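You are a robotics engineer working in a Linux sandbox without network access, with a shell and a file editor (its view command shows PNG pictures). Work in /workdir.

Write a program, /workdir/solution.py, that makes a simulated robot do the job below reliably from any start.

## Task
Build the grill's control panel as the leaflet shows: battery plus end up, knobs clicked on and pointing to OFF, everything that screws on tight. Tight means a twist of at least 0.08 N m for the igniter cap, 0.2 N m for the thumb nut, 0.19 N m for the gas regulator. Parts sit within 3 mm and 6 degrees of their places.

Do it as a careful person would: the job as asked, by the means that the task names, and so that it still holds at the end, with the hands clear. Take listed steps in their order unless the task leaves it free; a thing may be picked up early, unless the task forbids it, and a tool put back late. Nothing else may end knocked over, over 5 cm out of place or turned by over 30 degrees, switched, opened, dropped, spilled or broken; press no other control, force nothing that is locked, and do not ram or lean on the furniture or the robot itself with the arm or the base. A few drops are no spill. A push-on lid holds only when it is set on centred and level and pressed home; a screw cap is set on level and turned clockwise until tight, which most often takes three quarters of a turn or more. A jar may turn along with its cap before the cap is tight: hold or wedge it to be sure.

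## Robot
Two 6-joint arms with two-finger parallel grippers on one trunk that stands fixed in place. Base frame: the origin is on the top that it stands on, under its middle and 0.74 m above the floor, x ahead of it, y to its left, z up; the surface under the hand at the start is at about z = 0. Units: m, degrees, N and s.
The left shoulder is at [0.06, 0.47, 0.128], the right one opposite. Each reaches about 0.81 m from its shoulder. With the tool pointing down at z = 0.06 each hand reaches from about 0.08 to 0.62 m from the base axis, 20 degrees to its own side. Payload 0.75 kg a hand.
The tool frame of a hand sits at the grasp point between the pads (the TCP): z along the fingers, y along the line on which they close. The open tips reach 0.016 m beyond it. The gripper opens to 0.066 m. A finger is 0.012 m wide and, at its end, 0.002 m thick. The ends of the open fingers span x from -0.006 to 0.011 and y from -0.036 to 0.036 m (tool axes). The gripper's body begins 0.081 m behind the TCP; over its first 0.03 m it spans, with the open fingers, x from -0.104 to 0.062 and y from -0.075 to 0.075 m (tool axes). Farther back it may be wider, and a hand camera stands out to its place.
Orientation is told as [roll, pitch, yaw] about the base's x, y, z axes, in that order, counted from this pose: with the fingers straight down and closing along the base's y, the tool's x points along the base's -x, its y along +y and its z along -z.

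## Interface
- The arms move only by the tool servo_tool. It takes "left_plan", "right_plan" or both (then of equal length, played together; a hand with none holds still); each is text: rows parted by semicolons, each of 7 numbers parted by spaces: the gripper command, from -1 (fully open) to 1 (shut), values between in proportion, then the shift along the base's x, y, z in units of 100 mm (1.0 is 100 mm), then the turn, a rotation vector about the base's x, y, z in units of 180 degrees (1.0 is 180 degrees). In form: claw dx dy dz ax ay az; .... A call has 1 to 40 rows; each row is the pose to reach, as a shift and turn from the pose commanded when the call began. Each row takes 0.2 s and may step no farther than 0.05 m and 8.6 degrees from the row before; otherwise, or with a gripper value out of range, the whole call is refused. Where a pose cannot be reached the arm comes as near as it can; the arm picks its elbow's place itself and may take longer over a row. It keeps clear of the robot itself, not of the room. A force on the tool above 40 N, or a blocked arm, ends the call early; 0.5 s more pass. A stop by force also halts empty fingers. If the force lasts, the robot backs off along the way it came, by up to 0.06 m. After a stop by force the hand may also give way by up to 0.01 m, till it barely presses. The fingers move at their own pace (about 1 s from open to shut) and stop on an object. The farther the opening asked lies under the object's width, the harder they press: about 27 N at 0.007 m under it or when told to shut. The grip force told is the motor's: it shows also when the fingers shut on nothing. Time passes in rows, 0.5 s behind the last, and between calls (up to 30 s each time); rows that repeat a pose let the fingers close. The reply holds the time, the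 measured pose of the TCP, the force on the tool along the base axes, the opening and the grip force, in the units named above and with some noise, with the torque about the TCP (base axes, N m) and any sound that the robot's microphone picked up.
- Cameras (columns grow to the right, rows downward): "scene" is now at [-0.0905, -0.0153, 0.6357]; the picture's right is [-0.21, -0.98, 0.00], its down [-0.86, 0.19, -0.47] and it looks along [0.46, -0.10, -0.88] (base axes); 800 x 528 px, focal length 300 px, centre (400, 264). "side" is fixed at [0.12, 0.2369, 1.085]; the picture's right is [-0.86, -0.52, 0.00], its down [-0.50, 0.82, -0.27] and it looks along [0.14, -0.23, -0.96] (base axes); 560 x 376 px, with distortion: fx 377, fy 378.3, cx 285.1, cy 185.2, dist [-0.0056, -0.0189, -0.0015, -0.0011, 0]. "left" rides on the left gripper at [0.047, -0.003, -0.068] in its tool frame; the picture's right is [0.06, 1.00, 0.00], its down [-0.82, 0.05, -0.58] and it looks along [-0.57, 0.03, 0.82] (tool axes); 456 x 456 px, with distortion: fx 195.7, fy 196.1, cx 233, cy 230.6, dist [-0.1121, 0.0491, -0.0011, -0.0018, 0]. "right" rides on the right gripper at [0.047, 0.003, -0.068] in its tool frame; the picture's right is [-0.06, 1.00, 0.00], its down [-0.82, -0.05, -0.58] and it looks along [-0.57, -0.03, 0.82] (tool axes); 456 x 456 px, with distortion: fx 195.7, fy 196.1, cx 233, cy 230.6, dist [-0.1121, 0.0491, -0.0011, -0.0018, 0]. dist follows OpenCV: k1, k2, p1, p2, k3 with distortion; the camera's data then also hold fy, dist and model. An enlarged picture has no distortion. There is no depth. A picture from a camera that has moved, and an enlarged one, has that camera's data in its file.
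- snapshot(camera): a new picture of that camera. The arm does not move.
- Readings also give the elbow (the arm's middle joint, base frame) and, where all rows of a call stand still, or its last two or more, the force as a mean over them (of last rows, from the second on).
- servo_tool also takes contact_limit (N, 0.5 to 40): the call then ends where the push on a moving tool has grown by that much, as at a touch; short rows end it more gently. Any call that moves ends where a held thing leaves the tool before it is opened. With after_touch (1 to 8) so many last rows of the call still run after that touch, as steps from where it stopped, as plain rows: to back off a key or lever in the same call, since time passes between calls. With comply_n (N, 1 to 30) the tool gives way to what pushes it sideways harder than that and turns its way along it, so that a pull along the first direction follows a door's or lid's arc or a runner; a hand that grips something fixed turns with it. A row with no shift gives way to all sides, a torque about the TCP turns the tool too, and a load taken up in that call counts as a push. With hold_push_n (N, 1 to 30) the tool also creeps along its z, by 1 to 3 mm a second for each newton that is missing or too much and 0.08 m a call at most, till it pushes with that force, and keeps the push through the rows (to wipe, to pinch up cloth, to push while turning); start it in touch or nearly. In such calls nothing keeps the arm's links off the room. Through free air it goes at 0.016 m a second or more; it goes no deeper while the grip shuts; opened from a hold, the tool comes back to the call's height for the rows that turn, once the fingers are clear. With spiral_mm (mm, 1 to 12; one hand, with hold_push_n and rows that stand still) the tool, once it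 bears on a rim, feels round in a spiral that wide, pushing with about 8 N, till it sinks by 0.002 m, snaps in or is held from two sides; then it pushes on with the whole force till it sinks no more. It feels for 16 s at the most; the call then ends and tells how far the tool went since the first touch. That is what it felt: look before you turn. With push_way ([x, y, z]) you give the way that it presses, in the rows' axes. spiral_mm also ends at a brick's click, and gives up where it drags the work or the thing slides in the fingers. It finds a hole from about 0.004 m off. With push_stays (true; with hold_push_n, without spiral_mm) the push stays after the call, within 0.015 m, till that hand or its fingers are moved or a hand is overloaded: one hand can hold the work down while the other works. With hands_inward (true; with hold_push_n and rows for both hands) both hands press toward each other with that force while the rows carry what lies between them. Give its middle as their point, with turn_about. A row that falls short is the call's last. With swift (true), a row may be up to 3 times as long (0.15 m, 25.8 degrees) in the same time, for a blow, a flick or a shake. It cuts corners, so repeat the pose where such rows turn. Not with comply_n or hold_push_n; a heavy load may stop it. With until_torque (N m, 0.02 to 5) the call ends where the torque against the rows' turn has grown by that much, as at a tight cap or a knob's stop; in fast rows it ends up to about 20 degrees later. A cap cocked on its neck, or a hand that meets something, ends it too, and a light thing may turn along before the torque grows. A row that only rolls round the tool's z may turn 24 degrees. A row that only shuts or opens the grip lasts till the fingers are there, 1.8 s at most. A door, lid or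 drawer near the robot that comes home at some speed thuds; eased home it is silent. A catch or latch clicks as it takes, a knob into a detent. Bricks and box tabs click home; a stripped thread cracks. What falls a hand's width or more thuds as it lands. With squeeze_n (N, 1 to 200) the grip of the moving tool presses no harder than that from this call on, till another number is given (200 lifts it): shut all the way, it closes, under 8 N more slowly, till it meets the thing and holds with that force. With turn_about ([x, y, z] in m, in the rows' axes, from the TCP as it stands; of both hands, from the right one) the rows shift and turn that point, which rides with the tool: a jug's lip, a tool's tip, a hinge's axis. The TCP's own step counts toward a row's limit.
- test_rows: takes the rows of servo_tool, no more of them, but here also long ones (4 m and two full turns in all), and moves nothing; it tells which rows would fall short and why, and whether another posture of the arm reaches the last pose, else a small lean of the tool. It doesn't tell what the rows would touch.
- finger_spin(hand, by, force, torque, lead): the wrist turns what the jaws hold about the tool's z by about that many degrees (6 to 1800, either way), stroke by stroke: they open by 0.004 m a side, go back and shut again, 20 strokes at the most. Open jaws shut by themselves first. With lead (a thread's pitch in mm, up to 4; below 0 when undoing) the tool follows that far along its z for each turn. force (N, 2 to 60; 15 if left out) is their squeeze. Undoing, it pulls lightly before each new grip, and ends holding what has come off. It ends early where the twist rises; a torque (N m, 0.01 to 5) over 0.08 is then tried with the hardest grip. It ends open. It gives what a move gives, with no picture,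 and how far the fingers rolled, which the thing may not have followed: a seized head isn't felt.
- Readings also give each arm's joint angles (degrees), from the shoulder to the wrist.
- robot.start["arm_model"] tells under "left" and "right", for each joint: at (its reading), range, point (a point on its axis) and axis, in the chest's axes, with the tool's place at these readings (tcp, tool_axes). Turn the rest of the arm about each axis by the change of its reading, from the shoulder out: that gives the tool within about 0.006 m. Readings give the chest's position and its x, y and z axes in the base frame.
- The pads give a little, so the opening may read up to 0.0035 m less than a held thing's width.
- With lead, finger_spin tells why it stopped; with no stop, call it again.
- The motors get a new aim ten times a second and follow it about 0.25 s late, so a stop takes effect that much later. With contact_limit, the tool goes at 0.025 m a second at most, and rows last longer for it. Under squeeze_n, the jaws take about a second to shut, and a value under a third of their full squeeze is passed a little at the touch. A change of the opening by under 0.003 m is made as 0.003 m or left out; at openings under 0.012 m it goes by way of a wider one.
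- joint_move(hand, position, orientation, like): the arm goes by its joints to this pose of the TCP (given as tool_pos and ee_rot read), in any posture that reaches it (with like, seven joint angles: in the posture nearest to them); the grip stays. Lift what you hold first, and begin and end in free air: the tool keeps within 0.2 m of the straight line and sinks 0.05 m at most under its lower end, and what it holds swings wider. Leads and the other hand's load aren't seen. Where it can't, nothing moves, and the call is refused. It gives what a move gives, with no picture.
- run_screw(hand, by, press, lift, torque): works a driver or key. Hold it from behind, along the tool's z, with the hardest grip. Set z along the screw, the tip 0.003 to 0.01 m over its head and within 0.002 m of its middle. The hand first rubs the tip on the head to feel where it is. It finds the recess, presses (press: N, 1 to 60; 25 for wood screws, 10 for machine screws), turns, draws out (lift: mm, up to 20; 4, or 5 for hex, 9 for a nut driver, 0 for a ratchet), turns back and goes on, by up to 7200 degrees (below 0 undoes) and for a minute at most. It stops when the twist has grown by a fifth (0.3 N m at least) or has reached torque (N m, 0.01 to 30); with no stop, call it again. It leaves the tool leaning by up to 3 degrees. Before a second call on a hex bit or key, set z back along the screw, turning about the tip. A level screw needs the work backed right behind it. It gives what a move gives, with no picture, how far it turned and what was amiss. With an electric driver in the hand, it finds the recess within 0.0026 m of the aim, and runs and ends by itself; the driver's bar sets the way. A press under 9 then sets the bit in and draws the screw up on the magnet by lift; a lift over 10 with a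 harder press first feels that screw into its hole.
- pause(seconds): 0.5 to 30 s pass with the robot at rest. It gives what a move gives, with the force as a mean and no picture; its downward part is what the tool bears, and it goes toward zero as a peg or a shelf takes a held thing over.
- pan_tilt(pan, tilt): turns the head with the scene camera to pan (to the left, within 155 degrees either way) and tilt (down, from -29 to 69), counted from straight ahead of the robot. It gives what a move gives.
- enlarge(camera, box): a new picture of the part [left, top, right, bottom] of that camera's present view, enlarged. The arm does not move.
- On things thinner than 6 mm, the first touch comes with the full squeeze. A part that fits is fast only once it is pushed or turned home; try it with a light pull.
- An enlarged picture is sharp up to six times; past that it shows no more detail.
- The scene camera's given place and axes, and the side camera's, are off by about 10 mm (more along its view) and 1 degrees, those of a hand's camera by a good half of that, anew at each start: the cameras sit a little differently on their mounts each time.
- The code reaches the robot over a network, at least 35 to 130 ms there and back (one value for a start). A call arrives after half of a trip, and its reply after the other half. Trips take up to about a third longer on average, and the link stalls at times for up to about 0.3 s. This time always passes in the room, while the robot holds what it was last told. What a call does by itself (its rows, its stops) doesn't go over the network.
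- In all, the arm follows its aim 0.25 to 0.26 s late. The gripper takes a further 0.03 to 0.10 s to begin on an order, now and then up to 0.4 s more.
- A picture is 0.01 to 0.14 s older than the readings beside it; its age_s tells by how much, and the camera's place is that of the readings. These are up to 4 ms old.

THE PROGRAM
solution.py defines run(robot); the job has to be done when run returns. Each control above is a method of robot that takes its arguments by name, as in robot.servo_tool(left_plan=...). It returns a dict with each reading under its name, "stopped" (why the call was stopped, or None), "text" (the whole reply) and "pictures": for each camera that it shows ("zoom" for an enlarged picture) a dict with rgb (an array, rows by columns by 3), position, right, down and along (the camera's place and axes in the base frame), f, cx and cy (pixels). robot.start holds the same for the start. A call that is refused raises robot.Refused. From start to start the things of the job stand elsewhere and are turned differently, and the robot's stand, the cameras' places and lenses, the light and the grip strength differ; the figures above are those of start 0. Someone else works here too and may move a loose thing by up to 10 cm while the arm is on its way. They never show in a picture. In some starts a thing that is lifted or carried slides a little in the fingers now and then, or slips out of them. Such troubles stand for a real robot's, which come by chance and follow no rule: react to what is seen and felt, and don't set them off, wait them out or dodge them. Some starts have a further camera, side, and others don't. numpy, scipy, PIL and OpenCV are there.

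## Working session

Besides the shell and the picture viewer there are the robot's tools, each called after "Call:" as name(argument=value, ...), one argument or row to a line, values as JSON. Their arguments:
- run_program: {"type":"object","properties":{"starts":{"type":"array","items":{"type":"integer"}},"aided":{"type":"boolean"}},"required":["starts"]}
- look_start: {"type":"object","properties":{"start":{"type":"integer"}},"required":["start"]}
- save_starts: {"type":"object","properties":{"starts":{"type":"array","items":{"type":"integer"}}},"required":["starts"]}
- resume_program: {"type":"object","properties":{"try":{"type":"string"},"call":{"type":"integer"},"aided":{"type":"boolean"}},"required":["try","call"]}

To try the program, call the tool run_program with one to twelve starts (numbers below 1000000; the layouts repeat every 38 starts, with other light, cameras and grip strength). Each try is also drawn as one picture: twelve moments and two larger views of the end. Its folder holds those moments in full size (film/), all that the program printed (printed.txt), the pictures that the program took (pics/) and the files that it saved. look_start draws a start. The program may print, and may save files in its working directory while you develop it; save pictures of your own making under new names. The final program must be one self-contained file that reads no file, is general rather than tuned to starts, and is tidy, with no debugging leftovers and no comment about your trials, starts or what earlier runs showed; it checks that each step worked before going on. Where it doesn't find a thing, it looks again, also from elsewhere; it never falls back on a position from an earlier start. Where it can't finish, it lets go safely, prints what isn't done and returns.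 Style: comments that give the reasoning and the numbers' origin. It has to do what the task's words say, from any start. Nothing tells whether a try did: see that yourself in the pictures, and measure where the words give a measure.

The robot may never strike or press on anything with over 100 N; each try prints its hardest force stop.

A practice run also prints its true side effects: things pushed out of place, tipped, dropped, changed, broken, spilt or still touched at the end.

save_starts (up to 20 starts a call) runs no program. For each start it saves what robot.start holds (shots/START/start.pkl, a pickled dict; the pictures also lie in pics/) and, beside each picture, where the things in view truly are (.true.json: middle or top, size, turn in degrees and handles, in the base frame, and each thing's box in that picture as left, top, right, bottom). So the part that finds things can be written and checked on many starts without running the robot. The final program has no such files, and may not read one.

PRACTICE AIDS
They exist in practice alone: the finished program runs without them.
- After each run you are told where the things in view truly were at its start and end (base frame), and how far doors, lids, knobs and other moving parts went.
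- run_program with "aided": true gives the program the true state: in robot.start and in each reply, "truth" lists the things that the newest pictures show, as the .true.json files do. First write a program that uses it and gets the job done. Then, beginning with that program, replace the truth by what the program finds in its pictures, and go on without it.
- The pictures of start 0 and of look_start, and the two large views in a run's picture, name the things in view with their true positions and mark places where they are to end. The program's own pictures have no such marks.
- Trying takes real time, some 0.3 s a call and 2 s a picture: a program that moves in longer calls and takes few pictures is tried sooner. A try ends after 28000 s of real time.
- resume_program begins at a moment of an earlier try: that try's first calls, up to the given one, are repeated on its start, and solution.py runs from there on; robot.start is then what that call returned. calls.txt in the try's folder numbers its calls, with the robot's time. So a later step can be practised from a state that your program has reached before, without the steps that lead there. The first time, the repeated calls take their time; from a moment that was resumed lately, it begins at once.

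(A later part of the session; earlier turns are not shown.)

```bash
cd /workdir; cat src/p2_things.py; cat dev/h.py
```

```text
# ---------------------------------------------------------------------------------------------
# The things of the job. Sizes were measured by fitting these shapes to enlarged pictures. Each
# has its origin under its middle; the manifold's x runs to the igniter's end, its y away from the pipe.
# ---------------------------------------------------------------------------------------------

STEMS, POCKET, STUDS, INLET = (-57, 5, 67), 133, (-110, 180), -173      # places along the manifold


def manifold_shape():
    shape = Shape(2).box((-200, 200), (-34, 34), (12, 20), "steel", 0.5)
    for span in ((-180, -150), (155, 185)):
        shape.box(span, (-55, 55), (0, 12), "black", 2)
    shape.box((-186, -160), (-27, 13), (20, 40), "black", 2)
    shape.turned([(5.8, 40), (5.8, 53), (5, 54), (0, 54)], "brass", at=(INLET, 0, 0))
    shape.turned([(5.5, -160), (5.5, 82.5), (0, 82.5)], "black", at=(0, -20.5, 25.5), axis=X)
    for x in STUDS:
        shape.box((x - 10, x + 10), (-18, 18), (20, 56), "steel", 0.7)
        shape.turned([(2.9, 56), (2.9, 70), (1.9, 71), (0, 71)], "steel", at=(x, 0, 0))

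    def wall(x, inward, half, span, top, paint):
        section = [(0, 20), (3.2, 20), (3.2, top), (2.4, top), (0, top - 2.2)]
        shape.solid([(x, 0, z) - inward * (half + out) + np.cross(Z, inward) * end
                     for out, z in section for end in span], paint)

    for x, (long, wide, top, paint) in [(x, (12.8, 11.9, 33, "black")) for x in STEMS] + [
            (POCKET, (16.7, 13.7, 30.8, "steel"))]:
        for inward in (X, -X):
            wall(x, inward, long, (-wide - 3.2, wide + 3.2), top, paint)
        wall(x, Y, wide, (-long, long), top, paint)
        for span in [(-long, -5.5), (5.5, long)] if paint == "black" else [(-long, long)]:
            wall(x, -Y, wide, span, top, paint)
    return shape


def valve_shape():
    shape = Shape(1).box((-11.79, 11.79), (-10.98, 10.98), (0, 25.42), "brass", 3 / 4)
    shape.solid([(7.04 * np.sin(a), 7.04 * np.cos(a), z) for a in np.radians(np.arange(0, 360, 60))
                 for z in (25.42, 29.82)], "brass")
    shape.turned([(3.46, 29.82), (3.46, 60.49), (2.17, 62), (0, 62)], "brass")
    return shape.turned([(4.39, 10.98), (4.39, 21.46), (1.96, 25.15), (0, 25.15)], "brass", at=(0, 0, 7.37), axis=Y)


def igniter_shape():
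    shape = Shape(1).box((-16, 16), (-12.97, 12.97), (0, 9.45), "blue", 3 / 4)
    for side in (-1, 1):
        shape.box((side * 9.17, side * 16), (-12.97, 12.97), (0, 26.28), "blue", 3 / 4)
    return shape.turned([(10.53, 9.45), (10.53, 52.29), (8.84, 52.29), (7.90, 50.56)], "blue")


def panel_shape():
    shape = Shape(2)
    holes = [(-145, 3.5), (-92, 11.5), (-30, 11.5), (32, 11.5), (98, 11.5), (145, 3.5)]
    for x, radius in holes:
        around = np.linspace(0, 2 * np.pi, int(3 * radius))
        shape.line(np.c_[x + radius * np.cos(around), radius * np.sin(around), 14 + 0 * around], Z)
    ends = [-162] + [x + side * radius for x, radius in holes for side in (-1, 1)] + [162]
    for span in zip(ends[::2], ends[1::2]):
        shape.block(corners(span, (-13, 13), (11, 14)))
    for side in (-1, 1):
        shape.block(corners((-162, 162), (side * 13, side * 29), (11, 14)))
        shape.block(corners((-162, 162), (side * 27, side * 29), (0, 14)))
        shape.line([(-162, side * 28.4, 14), (162, side * 28.4, 14)], Z)
        shape.line([(-162, side * 29, 0), (162, side * 29, 0)], side * Y)
        shape.line([(side * 162, -29, 14), (side * 162, 29, 14)], Z)
        shape.stripe((-150, 150), (side * 16, side * 16), 14, "red", edges=False)
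    shape.line([(-128, -23.9, 14), (128, -23.9, 14)], Z)
    return shape.stripe((-125, 125), (-27.5, -24), 14, "white", edges=False)


def nut_shape():
    profile = [(3.46, 0.56), (3.41, 0), (6.69, 0), (6.69, 4.59), (12.36, 4.59), (12.36, 14.71), (4.15, 14.71), (3.45, 13.97)]
    return Shape(1).turned(profile, "steel")


def bezel_shape():
    profile = [(5.30, 5.01), (5.30, 2.41), (7.44, 0), (9.98, 0), (11.11, 1.39), (11.11, 5.84), (21.27, 5.84), (21.27, 13.91),
               (5.94, 13.91), (5.35, 12.69)]
    return Shape(1).turned(profile, "steel")


def knob_shape():
    shape = Shape(1).turned([(3.54, 1.01), (4.86, 0), (17.03, 0), (17.03, 7.84), (0, 7.84)], "black")
    shape.box((-7.09, 7.09), (-16.71, 16.71), (5, 26.40), "black", 2.73)
    return shape.stripe((-1.73, 1.73), (1.97, 15.76), 26.40, "white")


def battery_shape():
    return Shape(1).turned([(0, 0), (7.01, 0), (7.01, 33.49), (7.01, 48.36), (2.39, 48.36), (2.39, 50), (0, 50)],
                           ["green"] * 2 + ["white"] * 4)


def cap_shape():
    return Shape(1).turned([(10.03, 1.47), (10.62, 0), (14.20, 0), (14.20, 24.84), (8.86, 24.84), (8.86, 29), (0, 29)],
                           ["black"] * 4 + ["red"] * 2)


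def regulator_shape():
    return Shape(1).turned([(6.48, 1.50), (7.18, 0), (11.98, 0), (11.98, 14.76), (23.08, 21.01), (23.08, 33.91), (12.49, 41.08),
                            (12.49, 52.88), (9.28, 52.88), (8.59, 51.38)],
                           ["brass"] * 3 + ["steel"] * 3 + ["brass"] * 3)


def stand_shape():
    shape = Shape(1).box((-20.01, 20.01), (-20.02, 20.02), (0, 4.01), "wood")
    return shape.turned([(11.01, 4.01), (11.01, 20.01), (8.01, 20.01), (7.51, 18.01)], "wood")


def leaflet_shape():
    """The leaflet leans back by 30 degrees; its origin is the middle of its foot."""
    sheet = Shape(5).box((-210, 210), (0, 300), (-3, 0), "paper")
    for x in np.linspace(-201, 201, 5):
        sheet.line([(x, 9, 0), (x, 270, 0)], Z)
    for y in np.linspace(9, 270, 4):
        sheet.line([(-201, y, 0), (201, y, 0)], Z)
    return Shape().add(sheet, pose(turn=X * 60))


def robot_shape():
    """The head's post, which leans back, and the arms' bases."""
    shape = Shape(5).turned([(56, 0), (56, 12), (45, 12), (45, 45), (0, 45)], "black")
    shape.turned([(26, 0), (26, 300)], "black", axis=(-0.3, 0, 1))
    for y in (-470, 470):
        shape.turned([(108, 0), (108, 10), (72, 10), (72, 85), (50, 85), (50, 170), (0, 170)], "black", at=(60, y, 0))
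        shape.box((-140, 0), (y - 60, y + 60), (0, 70), "black")
    return shape


@functools.lru_cache(maxsize=None)
def hand_shape(width):
    """The room that the hand takes up, in the tool's frame: fingers, rail, camera, bracket and wrist."""
    shape = Shape()
    rings = [((-2, 8), (0, 2), 16), ((-10, 14), (0, 12), -6), ((-25, 24), (6, 27), -50), ((-25, 24), (6, 28), -81)]
    rings = [corners(xs, ys, [z]) + Y * width / 2 for xs, ys, z in rings]
    for side in (-1, 1):
        shape.block(np.vstack(rings[:2]) * (1, side, 1))
        shape.block(np.vstack(rings[1:]) * (1, side, 1))
    for spans in [((-38, 38), (-75, 75), (-81, -111)), ((45, 70), (-14, 14), (-55, -111)),
                  ((-104, 0), (-26, 26), (-83, -135)), ((-40, 40), (-40, 40), (-111, -235))]:
        shape.block(corners(*spans))
    return shape


@functools.lru_cache(maxsize=None)
def fingers_shape(width):
    """The edges of both fingers that the hand's camera sees, in the tool's frame, and what they hide."""
    shape = Shape(0.6)
    rim = np.array([(13.71, 13.95, -11.82), (8.03, 1.65, 16.23), (8.03, 0.05, 16.23), (-1.70, -0.07, 15.91),
                    (-25.59, 6.62, -49.48)])
    window = np.array([(4.83, 3.55, -17.74), (1.86, 1.82, -1.20), (-15.68, 6.72, -49.56)])
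    root = np.array([(24, 6.7, -50), (24, 26, -50), (-24, 26, -50), (-1.7, 1.65, 16)])
    for side in (-1, 1):
        placed = [(points + Y * width / 2) * (1, side, 1) for points in (rim, window, root)]
        shape.line(placed[0], unit(X - Z)).line(placed[1], unit(X - Z))
        shape.block(np.vstack(placed))
    return shape


MANIFOLD, LEAFLET, ROBOT = manifold_shape(), leaflet_shape(), robot_shape()


class Kind:
    """A kind of part, and how it is handled.
    period: the turn after which it looks the same (0 if it is round)
    seats: its places on the manifold, as (x, height of its foot)
    grips: (turn of the hand, width, height of the fingertips over its foot, and a cost if second best)
    waist: (width, height) of a round piece by which it can be taken however it lies
    steady: the lean from which it still settles on its foot, about half of the one that topples it
    mouth, rest: how far over its seat it first meets the work, and how far it stands before it is fastened
    slack: read at less than this over its rest, it is in; about half the height at which it can hang
    onto: the part that it goes on, if any
    torque: what is tight (N m), if it screws on; clicks: whether it is pressed on until it clicks"""

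    def __init__(self, name, shape, period, seats=(), grips=(), waist=None, steady=0, mouth=0, rest=0, slack=6.0,
                 onto=None, torque=0.0, clicks=False):
        self.name, self.shape, self.period, self.grips = name, shape, period, grips
        self.seats = [pose((x, 0, z)) for x, z in seats]
        self.waist, self.steady, self.mouth, self.rest, self.slack = waist, steady, mouth, rest, slack
        self.onto, self.torque, self.clicks, self.fastens = onto, torque, clicks, bool(torque or clicks)
        self.skin = np.vstack(shape.hulls + [shape.edges[:, :3], shape.faces[:, :3]])
        self.height = self.skin[:, 2].max()
        self.radius = np.linalg.norm(self.skin[:, :2], axis=1).max()
        self.turns = np.array([pose(turn=Z * yaw) for yaw in range(0, 360, period or 15)])

    def lying(self, R):
        """Its pose on the table when it is turned by R and has its middle over the origin."""
        return pose(np.r_[-R[:2, 2] * self.height / 2, -(self.skin @ R[2, :3]).min()], R[:3, :3])

    def misfit(self, A, B):
        """The angle between two poses of it, leaving out the turns after which it looks the same."""
        if not self.period:
            return angle_between(A[:3, 2], B[:3, 2])
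        return min(length(gap(A @ turn, B)[3:]) for turn in self.turns)

    def sits(self, seat, T):
        """Whether pose T is in a seat, a little inside the task's 3 mm and 6 degrees. A picture tells heights
        less well, but a part that is not in hangs at least 5 mm too high."""
        return length(gap(seat, T)[:2]) < 2.5 and gap(seat, T)[2] < 4 and self.misfit(seat, T) < 5


ALL_ROUND = range(0, 360, 15)
VALVE = Kind("valve", valve_shape(), 360, [(x, 20) for x in STEMS],
             [(90, 23.5, 16), (270, 23.5, 16), (0, 21.5, 16), (180, 21.5, 16)] + [(a, 7, 36, 40) for a in ALL_ROUND],
             waist=(7, 41), steady=16, mouth=13, slack=4.5)
IGNITER = Kind("igniter", igniter_shape(), 180, [(POCKET, 20)], [(a, 20.5, 32) for a in ALL_ROUND],
               waist=(20.5, 39), steady=16, mouth=11, slack=3.5)
PANEL = Kind("panel", panel_shape(), 360, [(35, 45)], [(0, 58, 3), (180, 58, 3)], mouth=16.5, slack=3.5)
NUT = Kind("thumb nut", nut_shape(), 0, [(x, 59) for x in STUDS], [(0, 24.5, 4)],
           waist=(24.5, 9.5), steady=16, mouth=12, rest=5.5, slack=2.3, torque=0.2)
BEZEL = Kind("bezel", bezel_shape(), 0, [(x, 53) for x in STEMS], [(0, 42, 5.5)],
             waist=(42, 9.6), steady=22, mouth=30, rest=1, onto=PANEL)
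KNOB = Kind("knob", knob_shape(), 360, [(x, 67.7) for x in STEMS],
            [(90, 14, 11), (270, 14, 11), (0, 33, 11), (180, 33, 11)] + [(a, 33.5, 2.5, 30) for a in ALL_ROUND],
            waist=(33.5, 6.5), steady=36, mouth=15, rest=1.5, slack=5, onto=VALVE, clicks=True)
BATTERY = Kind("battery", battery_shape(), 0, [(POCKET, 30)], [(0, 14, 43)], waist=(14, 30), mouth=42.5, slack=12, onto=IGNITER)
CAP = Kind("igniter cap", cap_shape(), 0, [(POCKET, 62)], [(0, 29, 12)],
           waist=(29, 14), steady=22, mouth=10.5, rest=3.7, slack=2.6, onto=IGNITER, torque=0.08)
REGULATOR = Kind("regulator", regulator_shape(), 0, [(INLET, 40)], [(0, 46, 22)],
                 waist=(46, 27.5), steady=10, mouth=14, rest=5, slack=4, torque=0.19)
STAND = Kind("stand", stand_shape(), 90)
LEAFLET_ORDER = [VALVE, IGNITER, PANEL, NUT, BEZEL, KNOB, BATTERY, CAP, REGULATOR]
STEPS = [(kind, seat) for kind in LEAFLET_ORDER for seat in kind.seats]


class Thing:
    def __init__(self, kind, T):
        self.kind, self.T = kind, T
        self.sure = False       # whether a hand's camera has confirmed which way it lies

    @property
    def middle(self):
        return carry(self.T, Z * self.kind.height / 2)

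    @property
    def raised(self):
        """Whether it lies on the work rather than on the table."""
        return carry(self.T, self.kind.skin)[:, 2].min() > 10
# dev harness: logs to log.txt, keeps fitted views in views/, prints a short summary
import os,sys,time,pickle,traceback,json
np.set_printoptions(precision=1,suppress=True,linewidth=200)
_log=open('log.txt','w'); os.makedirs('views',exist_ok=True); _S=dict(n=0,calls=0,truth={},job=None,last=None,cmd={},depth=0)
_NAME={'gas valve':'valve','knob bezel':'bezel','burner knob':'knob','thumb nut':'thumb nut','spark igniter':'igniter','igniter battery':'battery','front panel':'panel','igniter cap':'igniter cap','gas regulator':'regulator','gas manifold':'manifold'}
_CFG=json.load(open('/workdir/dev/cfg.json'))
def L(*a):
  if a: print(f"[{_S['calls']}]",*[round(x,2) if isinstance(x,float) else x for x in a],file=_log,flush=True)
def _read(r,s): return pose(1000*np.array(r[s+'_tool_pos']),euler('xyz',r[s+'_ee_rot'])@FINGERS_DOWN)
class _Rob:
    def __init__(s,r,start): s.r=r; s.start=start; s.Refused=r.Refused
    def __getattr__(s,n):
        f=getattr(s.r,n)
        def call(**k):
            _S['calls']+=1; r=f(**k); _S['last']=r
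            if r.get('truth'): _S['truth']=r['truth']
            std=('time_s','left_','right_','chest','head','text','pictures','stopped','truth')
            ex={a:str(b)[:150] for a,b in r.items() if not a.startswith(std) and 'joints allow' not in a and 'stops so' not in a}
            if r.get('stopped') or (ex and n not in('enlarge','snapshot') and 'every row is in reach' not in ex) or n=='finger_spin': L('  !',n,{a:b for a,b in k.items() if 'plan' not in a},str(r.get('stopped'))[16:80],ex)
            for sd in ('left','right'):
                if n=='servo_tool' and sd+'_plan' in k:
                    row=np.array(k[sd+'_plan'].split(';')[-1].split(),float)[1:]*np.repeat((100,180),3)
                    c=_S['cmd'][sd]=moved(_S['cmd'].get(sd,_read(s.start,sd)),row)
                    L('   c',sd[0],k[sd+'_plan'].count(';')+1,'at',_read(r,sd)[:3,3],'cmd-read',gap(_read(r,sd),c),'F',np.array(r[sd+'_ft_force']),'w',r[sd+'_width']*1000,'el',r[sd+'_joint angles'][3])
            return r
        return call
def _true(name,near):
    c=[t for t in _S['truth'] if _NAME.get(t['name'])==name]
    if not c: return None
    return min(c,key=lambda t:length(np.array(t['centre'][:2])*1000-near[:2]))
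def _rel(th=None):
    j=_S['job']; th=th or j.thing
    if th is None: return ''
    T=th.T if j.hold is None else j.arm.tool@j.hold
    if th in j.bench.mounted: T=j.bench.manifold@T
    t=_true(th.kind.name,T[:3,3]); m=_true('manifold',T[:3,3])
    if not t: return ''
    M=pose((m['centre'][0]*1000,m['centre'][1]*1000,0),Z*m['yaw']) if m else j.bench.manifold
    return f"TRUE {carry(inv(M),np.array(t['centre'])*1000)} foot {t['foot_top_z'][0]*1000:.0f} yaw {wrap(t['yaw']-yaw_of(M)):.0f} tilt {t['tilt']}"
def _keep(who,shape,guess,view,f,others):
    _S['n']+=1; L(f'   v{_S["n"]} {who} sup',f.support,f.count,'moved',gap(guess,f.T))
    p,t,_=view.outline(shape,f.T,others); px,n=view.across(f.T,p,t) if len(p) else (np.zeros((0,2)),)*2
    ok=np.zeros(0,bool)
    if len(p): off,cl=view.find_edges(px,n,2); ok=(abs(off)<1.6)&(cl>.25)
    j=_S['job']; hand=j.arm and j.arm.tool
    cv2.imwrite(f'views/{_S["n"]}.jpg',view.rgb[...,::-1],[cv2.IMWRITE_JPEG_QUALITY,93])
    pickle.dump(dict(who=who,px=px.astype(np.float32),ok=ok,T=f.T,guess=guess,camera=view.camera,f=view.f,cx=view.centre[0]+.5,cy=view.centre[1]+.5,kind=j.thing and j.thing.kind.name,tool=hand,width=j.arm and j.arm.width,sup=f.support,
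        mounted=[(t.kind.name,t.T) for t in j.bench.mounted]),open(f'views/{_S["n"]}.pkl','wb'))
_locate,_fit=locate,fit
_QUIET=('recognise','identify','calibrate','find_camera','<genexpr>','<listcomp>','<lambda>')
def locate(shape,guesses,view,reach,spread,others=(),**k):
    f=_locate(shape,guesses,view,reach,spread,others,**k); who=sys._getframe(1).f_code.co_name
    if who not in _QUIET: _keep(who,shape,guesses[0],view,f,others)
    return f
def fit(shape,T,views,spread,others=(),*a,**k):
    f=_fit(shape,T,views,spread,others,*a,**k); who=sys._getframe(1).f_code.co_name
    if who not in _QUIET: _keep(who,shape,T,views[0],f,others)
    return f
def _wrap(cls,name,before=None,after=None):
    f=getattr(cls,name)
    def g(s,*a,**k):
        if before: L(*before(s,*a,**k))
        r=f(s,*a,**k)
        if after: L(*(after(s,r,*a,**k) or ()))
        return r
    setattr(cls,name,g)
def _force(j): return np.array(j.arm.reply[j.arm.side+'_ft_force'])
_KINDS={k.name:k for k in LEAFLET_ORDER+[STAND]}
def _save(j):
    b=j.bench; st={k:v for k,v in j.robot.start.items()}
    pickle.dump(dict(start=st,calls=_S['calls'],cmd=_S['cmd'],manifold=b.manifold,leaflet=b.leaflet,loose=[(t.kind.name,t.T) for t in b.loose],mounted=[(t.kind.name,t.T) for t in b.mounted],
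      arms=[{k:getattr(a,k) for k in('lag','error','claw','read','width','mount')} for a in b.arms],head=(b.head.told,b.head.mount)),open(f'state{len(b.mounted)}.pkl','wb'))
    return ('STATE',len(b.mounted),'t',_S['last'].get('time_s'))
def _load(robot,path):
    d=pickle.load(open(path,'rb')); j=_Job(_Rob(robot,d['start'])); b=j.bench; _S.update(calls=d['calls'],cmd=d['cmd'])
    b.manifold,b.leaflet=d['manifold'],d['leaflet']; b.loose=[Thing(_KINDS[n],T) for n,T in d['loose']]; b.mounted=[Thing(_KINDS[n],T) for n,T in d['mounted']]
    for t in b.mounted: b.work=Shape().add(b.work,pose()).add(t.kind.shape,t.T)
    for a,v in zip(b.arms,d['arms']): a.__dict__.update(v)
    b.head.told,b.head.mount=d['head']; j.prepare=lambda:None
    return j
_wrap(Job,'pick',lambda s,t,p:('PICK',t.kind.name,p.grip.arm.side,'final',p.final,'cost',float(p.cost),'w',p.grip.width,p.start[:3,3],'tilt',float(tilt_of(p.start)),'q',p.grip.arm.joints(p.start@p.grip.G)),
      lambda s,r,t,p:(' picked w',s.arm.width,'F',s.arm.squeeze,'hold-nominal',gap(inv(p.grip.G),s.hold)) if r else (' replan',t.T[:3,3],'tilt',float(tilt_of(t.T)),_rel()))
_wrap(Job,'set_down',lambda s,T:('SETDOWN',T[:3,3],'tilt',float(tilt_of(T))),lambda s,r,T:(' set',gap(T,s.thing.T),'tilt',float(tilt_of(s.thing.T)),_rel()))
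_wrap(Job,'align',lambda s,seat:(' ALIGN',seat[:3,3],'q',s.arm.joints(s.bench.manifold@seat@inv(s.hold))),lambda s,r,seat:(' aligned',gap(r,s.arm.tool@s.hold),'hold-nominal',gap(inv(s.grip.G),s.hold),_rel()))
_wrap(Job,'lower',None,lambda s,r,p,fl:(' lowered',float(s.height_over(p)-fl),gap(p,s.arm.tool@s.hold),'F',_force(s),_rel()))
_wrap(Arm,'push',None,lambda s,r,f,**k:(' pushed',f,'at',s.tool[:3,3],'F',_force(_S['job']),s.clicked))
_wrap(Arm,'roll',None,lambda s,r,to,**k:('  roll',r,s.read[5],'z',s.tool[2,3],'w',s.width,'tq',s.reply[s.side+'_torque'][2],_rel()) if k.get('until_torque') else None)
_wrap(Job,'tighten',None,lambda s,r,p,roll:('  tighten',r,'w',s.arm.width,'walk',gap(p,s.arm.tool)[:2],_rel()))
_wrap(Job,'inspect',None,lambda s,r,seat:(' inspected',gap(seat,r),'misfit',float(s.thing.kind.misfit(seat,r))))
_wrap(Job,'let_go',lambda s:('LETGO',s.arm.width) if s.hold is not None else ())
_wrap(Job,'count_in',None,lambda s,r,*a:(' MOUNTED',s.bench.mounted[-1].kind.name,_rel(s.bench.mounted[-1])))
_wrap(Job,'hover',None,lambda s,r,p,l:('  hover',gap(shifted(p,Z*(l+3)),s.arm.tool@s.hold),'el',s.arm.read[2],_rel()))
_wrap(Job,'sink',None,lambda s,r,*a:(' SUNK',s.thing.kind.name,r))
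_wrap(Job,'refasten',lambda s:('REFASTEN',))
def _loud(name):
    f=getattr(Job,name)
    def g(s,*a,**k):
        try: return f(s,*a,**k)
        except Setback: raise
        except Exception: L('CRASH',traceback.format_exc()); print('CRASH',traceback.format_exc().splitlines()[-1][:200]); raise
    setattr(Job,name,g)
for _n in('fill','prepare','recover'): _loud(_n)
_wrap(Job,'fill',None,lambda s,r,*a:_save(s))
_wrap(Job,'prepare',None,lambda s,r,*a:_save(s))
_wrap(Job,'seek',lambda s,k:('SEEK',k.name))
_wrap(Job,'look_at',lambda s,t:('LOOKAT',t.kind.name,t.middle,float(tilt_of(t.T))))
_wrap(Job,'find_on_work',None,lambda s,r,t:(' on work',t in s.bench.loose,carry(inv(s.bench.manifold),t.middle),float(tilt_of(t.T)),_rel()))
_wrap(Job,'sight_pocket',None,lambda s,r,seat,p:(' pocket',gap(p,r)))
_wrap(Job,'recover',lambda s:('RECOVER',))
_wrap(Survey,'run',None,lambda s,r:('SURVEY',[(t.kind.name,*t.T[:2,3].round().astype(int).tolist(),round(tilt_of(t.T))) for t in s.bench.loose],'MISSING',[k.name for k in s.missing()]))
_wrap(Survey,'solve',None,lambda s,r,riddles,wood,tried:(' riddles',[v.at_height(np.argwhere(b)[:,::-1].mean(0),10)[:2].round().tolist() for v,b in riddles],'missing',[k.name for k in s.missing()]) if riddles else None)
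_init=Setback.__init__
def _sb(s,m): _init(s,m); L('SETBACK',m,_rel() if _S['job'] else '')
Setback.__init__=_sb
def _slide(j):
    t=_true(j.thing.kind.name,(j.arm.tool@j.hold)[:3,3])
    return (carry(inv(j.arm.tool),np.array(t['centre'])*1000)-carry(j.hold,j.thing.kind.shape.bounds().mean(0)),t['tilt']) if t else ''
_wrap(Job,'sight_held',None,lambda s,r,*a,**k:('   held',r,gap(inv(s.grip.G),s.hold),'w',s.arm.width,'true-est',*_slide(s)))
_sink=Job.sink; _botched=set()
def _bsink(s,place,ledge,floor,slack,asides):
    n=len(s.bench.mounted)
    if n in _CFG.get('botch',()) and n not in _botched:
        _botched.add(n); r=np.random.default_rng(int(abs(place[0,3])*1000)); a=r.uniform(0,6.3); d=r.uniform(3,4.5)*(1.5 if s.thing.kind in(BEZEL,BATTERY,KNOB) else 1)
        L('BOTCH',s.thing.kind.name,d*np.cos(a),d*np.sin(a)); _sink(s,place,ledge,floor,slack,[(d*np.cos(a),d*np.sin(a))]); return True
    if n in _CFG.get('bias',()) and n not in _botched:
        _botched.add(n); r=np.random.default_rng(int(abs(place[0,3])*1000)); a=r.uniform(0,6.3); d=r.uniform(1.5,2.8)
        L('BIAS',s.thing.kind.name,d*np.cos(a),d*np.sin(a)); place[:2,3]+=(d*np.cos(a),d*np.sin(a))
    return _sink(s,place,ledge,floor,slack,asides)
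Job.sink=_bsink
_run,_Job=run,Job
def run(robot):
    global Job
    resumed=robot.start.get('time_s')!=0
    j=_S['job']=_load(robot,_CFG['resume']) if resumed else _Job(_Rob(robot,robot.start)); t0=time.process_time(); w0=time.time()
    Job=lambda r:j
    try:
        if resumed and _CFG.get('resurvey'): j.survey.run()
        if _CFG.get('steps'): del STEPS[_CFG['steps']:]
        _run(j.robot)
    except Exception: L(traceback.format_exc()); print(traceback.format_exc().splitlines()[-1])
    print('mounted',len(j.bench.mounted),'cpu',round(time.process_time()-t0),'wall',round(time.time()-w0))
```

```bash
cd /workdir; cat src/p5_survey.py; ls runs | tail -8; grep -nE "BOTCH|BIAS|SETBACK|MOUNTED|inspected|PICK|pushed|REFASTEN" runs/048_start86*/log.txt | sed 's/  */ /g' | cut -c1-200 | sed -n '20,120p'
```

```text
# ---------------------------------------------------------------------------------------------
# Finding the loose things
# ---------------------------------------------------------------------------------------------

TABLE = corners((-30, 640), (-640, 640), [0])       # as much of the top as the arms can reach

# The ranges of View.tint for each paint, counted from the table's tint, as measured on the parts.
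PAINTS = {"brass": ((0.3, 0.1, -9), (9, 9, 9)), "red": ((0.15, -9, -9), (9, -0.2, 9)),
          "blue": ((-9, -0.25, -9), (-0.38, 0.02, 0)), "green": ((-0.6, 0.05, -9), (0.2, 9, -0.2)),
          "black": ((-0.45, -0.13, -9), (0.15, 0.07, -0.5)), "white": ((-0.5, -0.17, -0.35), (0, 0.05, 9)),
          "steel": ((-0.5, -0.13, -0.9), (0.15, 0.06, 9)), "wood": ((0.2, -0.06, -1.3), (1.0, 0.17, 9))}


def paint_match(view, shape, T, wood, others=()):
    """How well the colours in the picture agree with the shape's (0 to 1); each paint counts alike."""
    points, normals = shape.faces[:, :3], shape.faces[:, 3:]
    index = np.flatnonzero((unit(carry(inv(T), view.camera[:3, 3]) - points) * normals).sum(1) > 0.3)
    index = index[view.unhidden(shape, T, points[index], others)]
    u, v = np.round(view.project(carry(T, points[index]))).astype(int).T
    tint, paint = view.tint[v, u] - wood, np.array(shape.paint)[index]
    shares = [in_paint(tint[paint == name], name).mean() for name in PAINTS if (paint == name).sum() >= 4]
    return float(np.mean(shares)) if shares else 0.0


def in_paint(tint, name):
    low, high = PAINTS[name]
    return ((tint > low) & (tint < high)).all(-1)


def table_mask(view):
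    u, v = np.meshgrid(*map(np.arange, view.size))
    ground = view.at_height(np.dstack([u, v]), 0)
    ahead = (ground - view.camera[:3, 3]) @ view.camera[:3, 2] > 0
    return ahead & ((ground > TABLE.min(0)) & (ground < TABLE.max(0)))[..., :2].all(-1)


def blobs(view, wood, covered, least, keen):
    """Patches of the table, largest first, that are not wood and that nothing known covers."""
    tint = (view.tint - wood) * keen
    odd = ((np.abs(tint[..., 0]) > 0.15) | (np.abs(tint[..., 1]) > 0.09) | (tint[..., 2] < -0.85)) & ~covered
    scale = view.f / length(view.at_height(view.size / 2, 0) - view.camera[:3, 3])
    # The gaps between the planks are under 3 mm wide.
    odd = cv2.morphologyEx(odd.astype(np.uint8), cv2.MORPH_OPEN, np.ones((int(3 * scale) + 2,) * 2))
    count, labels, stats, _ = cv2.connectedComponentsWithStats(odd)
    order = 1 + np.argsort(-stats[1:, cv2.CC_STAT_AREA])
    return [labels == k for k in order if stats[k, cv2.CC_STAT_AREA] > least * scale ** 2]


def likeness(view, blob, shape, found, wood, others):
    """How well a fit explains a blob, from 0 to 1: by its edges, its colours and its extent."""
    covers = (view.silhouette(shape, found.T, 1.5) & blob).sum() / blob.sum()
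    return found.support * paint_match(view, shape, found.T, wood, others) * covers ** 0.3


def identify(view, blob, wood, others):
    """The upright thing that best explains a blob, with its likeness."""
    pixels = np.argwhere(blob)[:, ::-1]
    ground = view.at_height(pixels, 10)
    axis = np.linalg.eigh(np.cov(ground[:, :2].T))[1][:, 1]
    long = np.ptp(ground[:, :2] @ axis) > 170
    results = []
    for kind in [PANEL] if long else [each for each in LEAFLET_ORDER + [STAND] if each is not PANEL]:
        at = view.at_height(pixels.mean(0), kind.height / 2) * (1, 1, 0)
        if long:
            turns = [np.degrees(np.arctan2(axis[1], axis[0])) + np.arange(-6, 7, 2) + end for end in (0, 180)]
        else:
            turns = np.array_split(np.arange(0, kind.period or 1, 15), max(1, kind.period // 90))
        for yaws in turns:
            found = locate(kind.shape, [pose(at, Z * yaw) for yaw in yaws], view, 12 + kind.radius / 3,
                           (10, 10, 1.5, 0.7, 0.7, 10), others, tries=1)
            results.append((likeness(view, blob, kind.shape, found, wood, others), Thing(kind, found.T)))
    return max(results, key=lambda each: each[0])


def merit(view, kind, found, wood, others):
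    """Compares fits in one picture: each edge found speaks for a pose, each one missed against it.
    On the table, the parts lie flat, on their sides or (the knob) at 120 degrees."""
    natural = Thing(kind, found.T).raised or min(abs(tilt_of(found.T) - tilt) for tilt in (0, 90, 120, 180)) < 6
    return ((2 * found.support - 1) * np.sqrt(found.count * paint_match(view, kind.shape, found.T, wood, others))
            * (1 if natural else 0.75))


def recognise(kind, at, view, reach, wood, others, raised=False):
    """The best fit of a part whose middle is within reach of a point, however it lies:
    on the table, or if it is raised, at about that point's height."""
    fits = []
    for tilt in range(0, 181, 15):
        flat = tilt % 180 == 0
        guesses = [pose(at * (1, 1, 0), Z * yaw) @ kind.lying(euler("YZ", (tilt, spin)))
                   for spin in range(0, 1 if flat else kind.period or 1, 45)
                   for yaw in range(0, kind.period or 1 if flat else 360, 15)]
        guesses = [shifted(T, raised * (at - carry(T, Z * kind.height / 2))) for T in guesses]
        found = sorted((search(kind.shape, T, view, reach) for T in guesses), key=lambda each: -each[0])
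        give = 0.7 if flat else 4
        spread = (10, 10, 5 if raised else 1.5, give, give, 10)
        fits += [fit(kind.shape, T, [view], spread, others, (22, 15, 10, 7, 5, 3, 2))
                 for _, T in found[:6 if tilt % 30 == 0 else 3]]
    fits = sorted(fits, key=lambda each: -each.support)[:15]
    return max(fits, key=lambda each: merit(view, kind, each, wood, others))


class Survey:
    """Takes stock of the table: each patch that nothing known explains is looked at closely."""

    def __init__(self, bench):
        self.bench = bench

    def missing(self):
        """The kinds of which fewer are known than the leaflet asks for."""
        known = [thing.kind for thing in self.bench.loose + self.bench.mounted]
        return [kind for kind in LEAFLET_ORDER if known.count(kind) < len(kind.seats)]

    def covered(self, view):
        """Pixels that are off the table or show something known."""
        shapes = self.bench.scenery() + [(arm.body(), pose()) for arm in self.bench.arms]
        return ~table_mask(view) | np.any([view.silhouette(shape, T, 5) for shape, T in shapes], axis=0)

    def wood(self, view):
        """The table's tint in a picture."""
        bare = ~self.covered(view)
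        return np.median(view.tint[bare if bare.mean() > 0.02 else ~bare], axis=0)

    def others(self, but=None):
        return [arm.fingers() for arm in self.bench.arms] + [(shape, T, 1) for shape, T in self.bench.scenery(but)]

    def admit(self, thing):
        new = all(length(thing.middle - other.middle) > 12 for other in self.bench.loose)
        self.bench.loose += [thing] * new
        return new

    def scan(self, look, view, wood, least, keen=1):
        """Takes in what stands upright in a picture; returns a close picture and a blob of each other patch."""
        done, riddles = np.zeros(view.rgb.shape[:2], bool), []
        for _ in range(25):
            left = blobs(view, wood, self.covered(view) | done, least, keen)
            if not left:
                break
            ground = view.at_height(np.argwhere(left[0])[:, ::-1], 10)
            close = look(corners(*zip(ground.min(0) - 35, ground.max(0) + 35)))
            u, v = np.clip(close.project(ground), 0, close.size - 1).astype(int).T
            found = blobs(close, wood, self.covered(close), 40, keen)
            blob = max(found, key=lambda each: each[v, u].sum(), default=None)
            if blob is not None and blob[v, u].any():
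                # Parts that stand reach a likeness of 0.65 and more, fallen ones 0.45 at most.
                score, thing = identify(close, blob, wood, self.others())
                if score < (0.6 if thing.kind.waist else 0.42):
                    riddles.append((close, blob))
                elif self.admit(thing) and (view.silhouette(thing.kind.shape, thing.T, 5) & left[0]).any():
                    continue
            done |= left[0]
        return riddles

    def solve(self, riddles, wood, tried):
        """Tries each missing part, lying any way, on the few thickest patches that have its colours.
        The thin ones are shadows along the edges of known things."""
        answers = []
        for kind in [each for each in self.missing() if each.waist]:
            patches = []
            for view, blob in riddles:
                painted = np.any([in_paint(view.tint - wood, name) for name in set(kind.shape.paint)], axis=0) & blob
                if painted.sum() > 0.25 * blob.sum():
                    at = view.at_height(np.argwhere(painted)[:, ::-1].mean(0), 10)
                    pixel = length(at - view.camera[:3, 3]) / view.f
                    patches.append((pixel * cv2.distanceTransform(blob.astype(np.uint8), cv2.DIST_L2, 3).max(), at, view, blob))
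            for _, at, view, blob in sorted(patches, key=lambda each: -each[0])[:6]:
                if all(other is not kind or length(at - there) > 6 for other, there in tried):
                    tried.append((kind, at))
                    found = recognise(kind, at, view, 20, wood, self.others())
                    answers.append((likeness(view, blob, kind.shape, found, wood, self.others()), Thing(kind, found.T)))
        for score, thing in sorted(answers, key=lambda each: -each[0]):
            if score > 0.45 and thing.kind in self.missing():
                self.admit(thing)

    def comb(self, look, views, wood):
        """Goes through pictures: again while parts are missing, since one may have run into another's
        patch, and then with keener eyes, since grey steel differs little from pale wood."""
        tried = []
        for keen in (1, 1, 1.7, 1.7):
            known = len(self.bench.loose)
            self.solve([riddle for view in views for riddle in self.scan(look, view, wood, 70, keen)], wood, tried)
            if not self.missing() or keen > 1 and len(self.bench.loose) == known:
                break

    def run(self):
        """Looks over the whole table with the head's camera. Only parts that lie on the work are kept."""
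        bench, head = self.bench, self.bench.head
        bench.loose = [thing for thing in bench.loose if thing.raised]
        wide = head.look(TABLE * (1, 0.8, 1))
        wood = self.wood(wide)
        # The panel is taken from the wide picture, where it lies whole; small things need closer ones.
        self.scan(head.look, wide, wood, 6000)
        tiles = itertools.product((-640, -320, 0, 320), (-30, 305))
        self.comb(head.look, [head.look(corners((x, x + 335), (y, y + 320), (0, 30)), 0) for y, x in tiles], wood)
046_start88
047_start88
048_start80
048_start85
048_start86
048_start87
048_start88
048_start89
472:[431] MOUNTED thumb nut TRUE [-110. 0.9 66. ] foot 59 yaw -23 tilt 0
475:[434] PICK thumb nut right final True cost 15.66 w 24.5 [ 417.3 -229.5 -0.3] tilt 0.06 q [33.8 23.8 98.1 0. 58. 63.8]
499:[448] BIAS thumb nut 2.42 -0.68
635:[555] inspected [-0. -0. -0.1 0. 0. -0. ] misfit 0.01
636:[555] MOUNTED thumb nut TRUE [180. -2.1 66. ] foot 59 yaw -61 tilt 0
639:[558] PICK bezel left final True cost 11.71 w 42 [483.7 411.1 -0.3] tilt 0.14 q [ -7.6 23.2 98.8 0.1 58.1 -97.7]
644:[561] SETBACK the bezel is not where it was TRUE [-333.2 160.8 7. ] foot 0 yaw -111 tilt 0
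650:[608] PICK bezel left final True cost 12.05 w 42 [518.1 491.8 -0.2] tilt 0.1 q [ 3. 28.1 90.4 0.1 61.5 -102. ]
673:[622] BOTCH bezel -1.59 -5.15
708:[639] inspected [ 0.6 0.9 -0.1 -0.3 1.2 0. ] misfit 1.26
709:[639] MOUNTED bezel TRUE [-57. 2. 60.] foot 53 yaw 144 tilt 0
711:[641] PICK bezel left final True cost 16.2 w 42 [170.5 151.4 0. ] tilt 0.31 q [-67.4 9. 121.3 -6.3 49.5 -93.3]
736:[657] BOTCH bezel -4.74 1.5
771:[674] inspected [ 0.8 1.4 0. -0.2 0.2 -0. ] misfit 0.27
772:[674] MOUNTED bezel TRUE [ 5. 1.9 60. ] foot 53 yaw 77 tilt 0
774:[676] PICK bezel left final True cost 17.98 w 42 [239.3 -40.4 0.2] tilt 0.26 q [-68.5 43.6 62.5 -5.1 73.5 -97. ]
797:[690] BIAS bezel 0.94 -1.58
832:[707] inspected [ 0.9 0.7 -0.1 -0.5 1. 0. ] misfit 1.09
833:[707] MOUNTED bezel TRUE [68. 0.8 60. ] foot 53 yaw 14 tilt 0
835:[709] PICK knob left final True cost 17.86 w 33 [185.7 58.2 -0.7] tilt 0.4 q [ -70.8 20.9 101.7 -4.8 54.1 -124.4]
857:[724] BOTCH knob -5.31 -0.12
868:[730] pushed 12 at [350.2 199.3 108.9] F [-1.5 2.4 19.5] False
870:[731] pushed 18 at [350.9 199.8 108.5] F [-0.3 1.5 30.3] False
872:[732] pushed 24 at [350.8 201. 107.4] F [-1.2 3. 30.3] False
874:[733] pushed 30 at [351.2 203.7 103.7] F [-3.2 3.8 37.7] False
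890:[738] inspected [ 5. 0.5 16.4 -10.1 4.8 2.3] misfit 11.39
891:[738] SETBACK the knob does not sit in its place TRUE [-148.4 95.6 12. ] foot -9 yaw -15 tilt 119
897:[781] REFASTEN
912:[785] inspected [ 6.6 2.9 14. 4.6 8. 0.7] misfit 9.26
913:[785] SETBACK the knob has come off TRUE [-148.4 95.6 12. ] foot -9 yaw -15 tilt 119
925:[795] SETBACK the knob is not where it was TRUE [-148.4 95.6 12. ] foot -9 yaw -15 tilt 119
930:[799] SETBACK the knob is not where it was TRUE [-148.4 95.6 12. ] foot -9 yaw -15 tilt 119
935:[803] SETBACK the knob is not where it was TRUE [-148.4 95.6 12. ] foot -9 yaw -15 tilt 119
940:[847] PICK knob right final False cost 33.21 w 33 [ 352.9 -220.6 -0.6] tilt 0.37 q [ 38. 17.8 106.6 4.4 58.5 52.5]
969:[871] PICK knob left final True cost 12.76 w 33 [240.8 40.7 -1. ] tilt 0.16 q [-66.9 29.6 86.8 -0.1 63.7 -36.6]
1003:[893] pushed 12 at [350.7 186.9 94.1] F [ 0.1 0.7 21.7] True
1018:[898] inspected [ 1.1 0.4 -0. -0. 0.1 0.9] misfit 0.88
1019:[898] MOUNTED knob TRUE [-56. 1. 81.] foot 68 yaw 0 tilt 0
1021:[900] PICK knob left final True cost 37.18 w 14 [170.2 -93.5 -0.7] tilt 0.17 q [-73.3 54.6 41.9 -14.9 85.3 -82.1]
1043:[916] BOTCH knob -6.1 -1.19
1054:[922] pushed 12 at [345.2 133.5 108.5] F [-5.6 4.4 19.1] False
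1056:[923] pushed 18 at [345. 133.7 108.1] F [-3.1 1.7 27.3] False
1058:[924] pushed 24 at [345.2 134.5 107.7] F [-2.2 0.3 35.4] False
1060:[925] pushed 30 at [345.6 134.6 106.9] F [-4.6 3. 37.5] False
1076:[930] SETBACK the knob does not show in its seat TRUE [-3.1 -6.9 88. ] foot 64 yaw -44 tilt 48
1082:[971] REFASTEN
1097:[975] inspected [-1. 5.5 18.2 -6.2 5.9 -5.3] misfit 10.04
1098:[975] SETBACK the knob has come off TRUE [-3.1 -6.9 88. ] foot 64 yaw -44 tilt 48
1115:[1028] PICK knob left final False cost 101.0 w 33.5 [348.9 128.5 78.1] tilt 49.01 q [-49.3 11.3 103.1 -1.4 50.7 4.9]
1142:[1050] PICK knob left final True cost 8.33 w 33 [439.9 420.2 0.4] tilt 0.34 q [ -7.4 15.8 109.3 -0.1 54.5 1.1]
1180:[1074] pushed 12 at [351.4 124. 96.2] F [ 2.4 -2.5 22.2] True
1195:[1079] inspected [ 1.4 0.3 -0.9 0. 0.2 -0.3] misfit 0.37
1196:[1079] MOUNTED knob TRUE [ 6. 0.9 81. ] foot 68 yaw -1 tilt 0
1198:[1081] PICK knob left final False cost 192.94 w 33.5 [448.3 294.7 19.3] tilt 119.21 q [ -31.7 25.2 95.5 15.8 64.8 -115.3]
1203:[1086] PICK knob left final False cost 193.35 w 33.5 [446.4 295.3 18.3] tilt 119.34 q [ -31.7 25. 96. 15.8 64.5 -115.5]
1232:[1108] PICK knob left final False cost 158.96 w 33.5 [439. 416.7 18.6] tilt 118.62 q [ -28.7 25.8 105.4 41. 72. -132.5]
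1262:[1131] PICK knob left final True cost 8.7 w 33 [448.3 427.8 1.1] tilt 0.21 q [ -5.9 16.8 107.7 0.2 55.6 -76.1]
1285:[1146] BIAS knob -2.24 -0.82
1301:[1156] pushed 12 at [351.3 68.5 92.7] F [-2.4 6. 17. ] False
1303:[1157] pushed 18 at [351.5 68.4 92.7] F [-0.7 1.2 29.7] False
1305:[1158] pushed 24 at [351.6 68.5 92.6] F [-2. 2.8 36.5] False
1308:[1159] pushed 30 at [351.7 68.1 92.1] F [ 0.2 -1.8 3.6] False
1323:[1164] inspected [-0.1 -0. -0.2 -0. -0. -0.3] misfit 0.28
1324:[1164] SETBACK the knob is not fast TRUE [67. -0.2 82. ] foot 69 yaw 179 tilt 0
1330:[1202] REFASTEN
1344:[1206] inspected [ 0. -0. 0.2 0. 0.1 -0.3] misfit 0.3
1348:[1209] pushed 12 at [351.6 70.3 92.6] F [ 0.8 -1.2 19.2] False
1350:[1210] pushed 18 at [351.7 70.3 92.5] F [ 0. 0.4 26.6] False
1352:[1211] pushed 24 at [351.8 70.2 92.5] F [-4.3 7.2 32.2] False
1354:[1212] pushed 30 at [352. 70.3 92.2] F [-4.3 6.4 37.3] False
1370:[1217] inspected [ 0.5 0.1 -1.4 0. 0.1 -0.2] misfit 0.24
1371:[1217] SETBACK the knob is not fast TRUE [67. -0.2 81. ] foot 68 yaw 179 tilt 0
1377:[1252] REFASTEN
1392:[1256] inspected [ 0.6 0.2 -1. -0. 0.1 -0.3] misfit 0.32
1400:[1263] pushed 12 at [351.9 70. 94.4] F [-4. 5.2 16.6] False
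1402:[1264] pushed 18 at [352.2 69.8 94.2] F [-2.6 4.1 24.8] False
1404:[1265] pushed 24 at [352.3 69.8 94.2] F [-4.7 4.8 33.3] False
1406:[1266] pushed 30 at [352.3 70. 94. ] F [-5.4 6.7 36.1] False
1422:[1271] inspected [ 0.3 0.5 -1.4 0.1 0.1 -0.3] misfit 0.29
1423:[1271] MOUNTED knob TRUE [67. -0.2 81. ] foot 68 yaw -180 tilt 0
1426:[1274] PICK battery right final True cost 33.47 w 14 [ 476.6 -113.9 -0.2] tilt 0.38 q [ 42.2 40.1 61.5 -3.8 74.9 -137. ]
1450:[1290] BOTCH battery -4.5 3.24
1478:[1303] inspected [-0.5 1.3 0.5 -0.6 -0.2 0.2] misfit 0.66
1479:[1303] MOUNTED battery TRUE [ 124.2 -164.2 7. ] foot -2 yaw 179 tilt 90
1481:[1305] PICK igniter cap right final True cost 13.02 w 29 [ 273.3 -178.6 0.9] tilt 0.81 q [ 54.2 12.1 114.8 -1. 53.2 85. ]
1506:[1320] BIAS igniter cap -0.24 1.79
1582:[1373] inspected [ 0.6 -0.7 -0.2 0.7 -0.1 0. ] misfit 0.74
1583:[1373] MOUNTED igniter cap TRUE [133. -1.3 77. ] foot 62 yaw 100 tilt 0
1586:[1376] PICK regulator left final True cost 6.37 w 46 [256.9 491.8 -1.2] tilt 0.05 q [ 6.3 -16.6 147.3 -0. 49.3 6.3]
1610:[1391] BIAS regulator -1.05 -2.41
1623:[1397] SETBACK the regulator has turned in the fingers 
1644:[1448] PICK regulator left final True cost 5.73 w 46 [443.3 422.1 -1. ] tilt 0.13 q [ -7.2 15.2 108.1 0.1 56.8 -7.2]
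1756:[1527] inspected [ 0. -0.2 -0.2 0.2 -0.1 0. ] misfit 0.27
1757:[1527] MOUNTED regulator 
```

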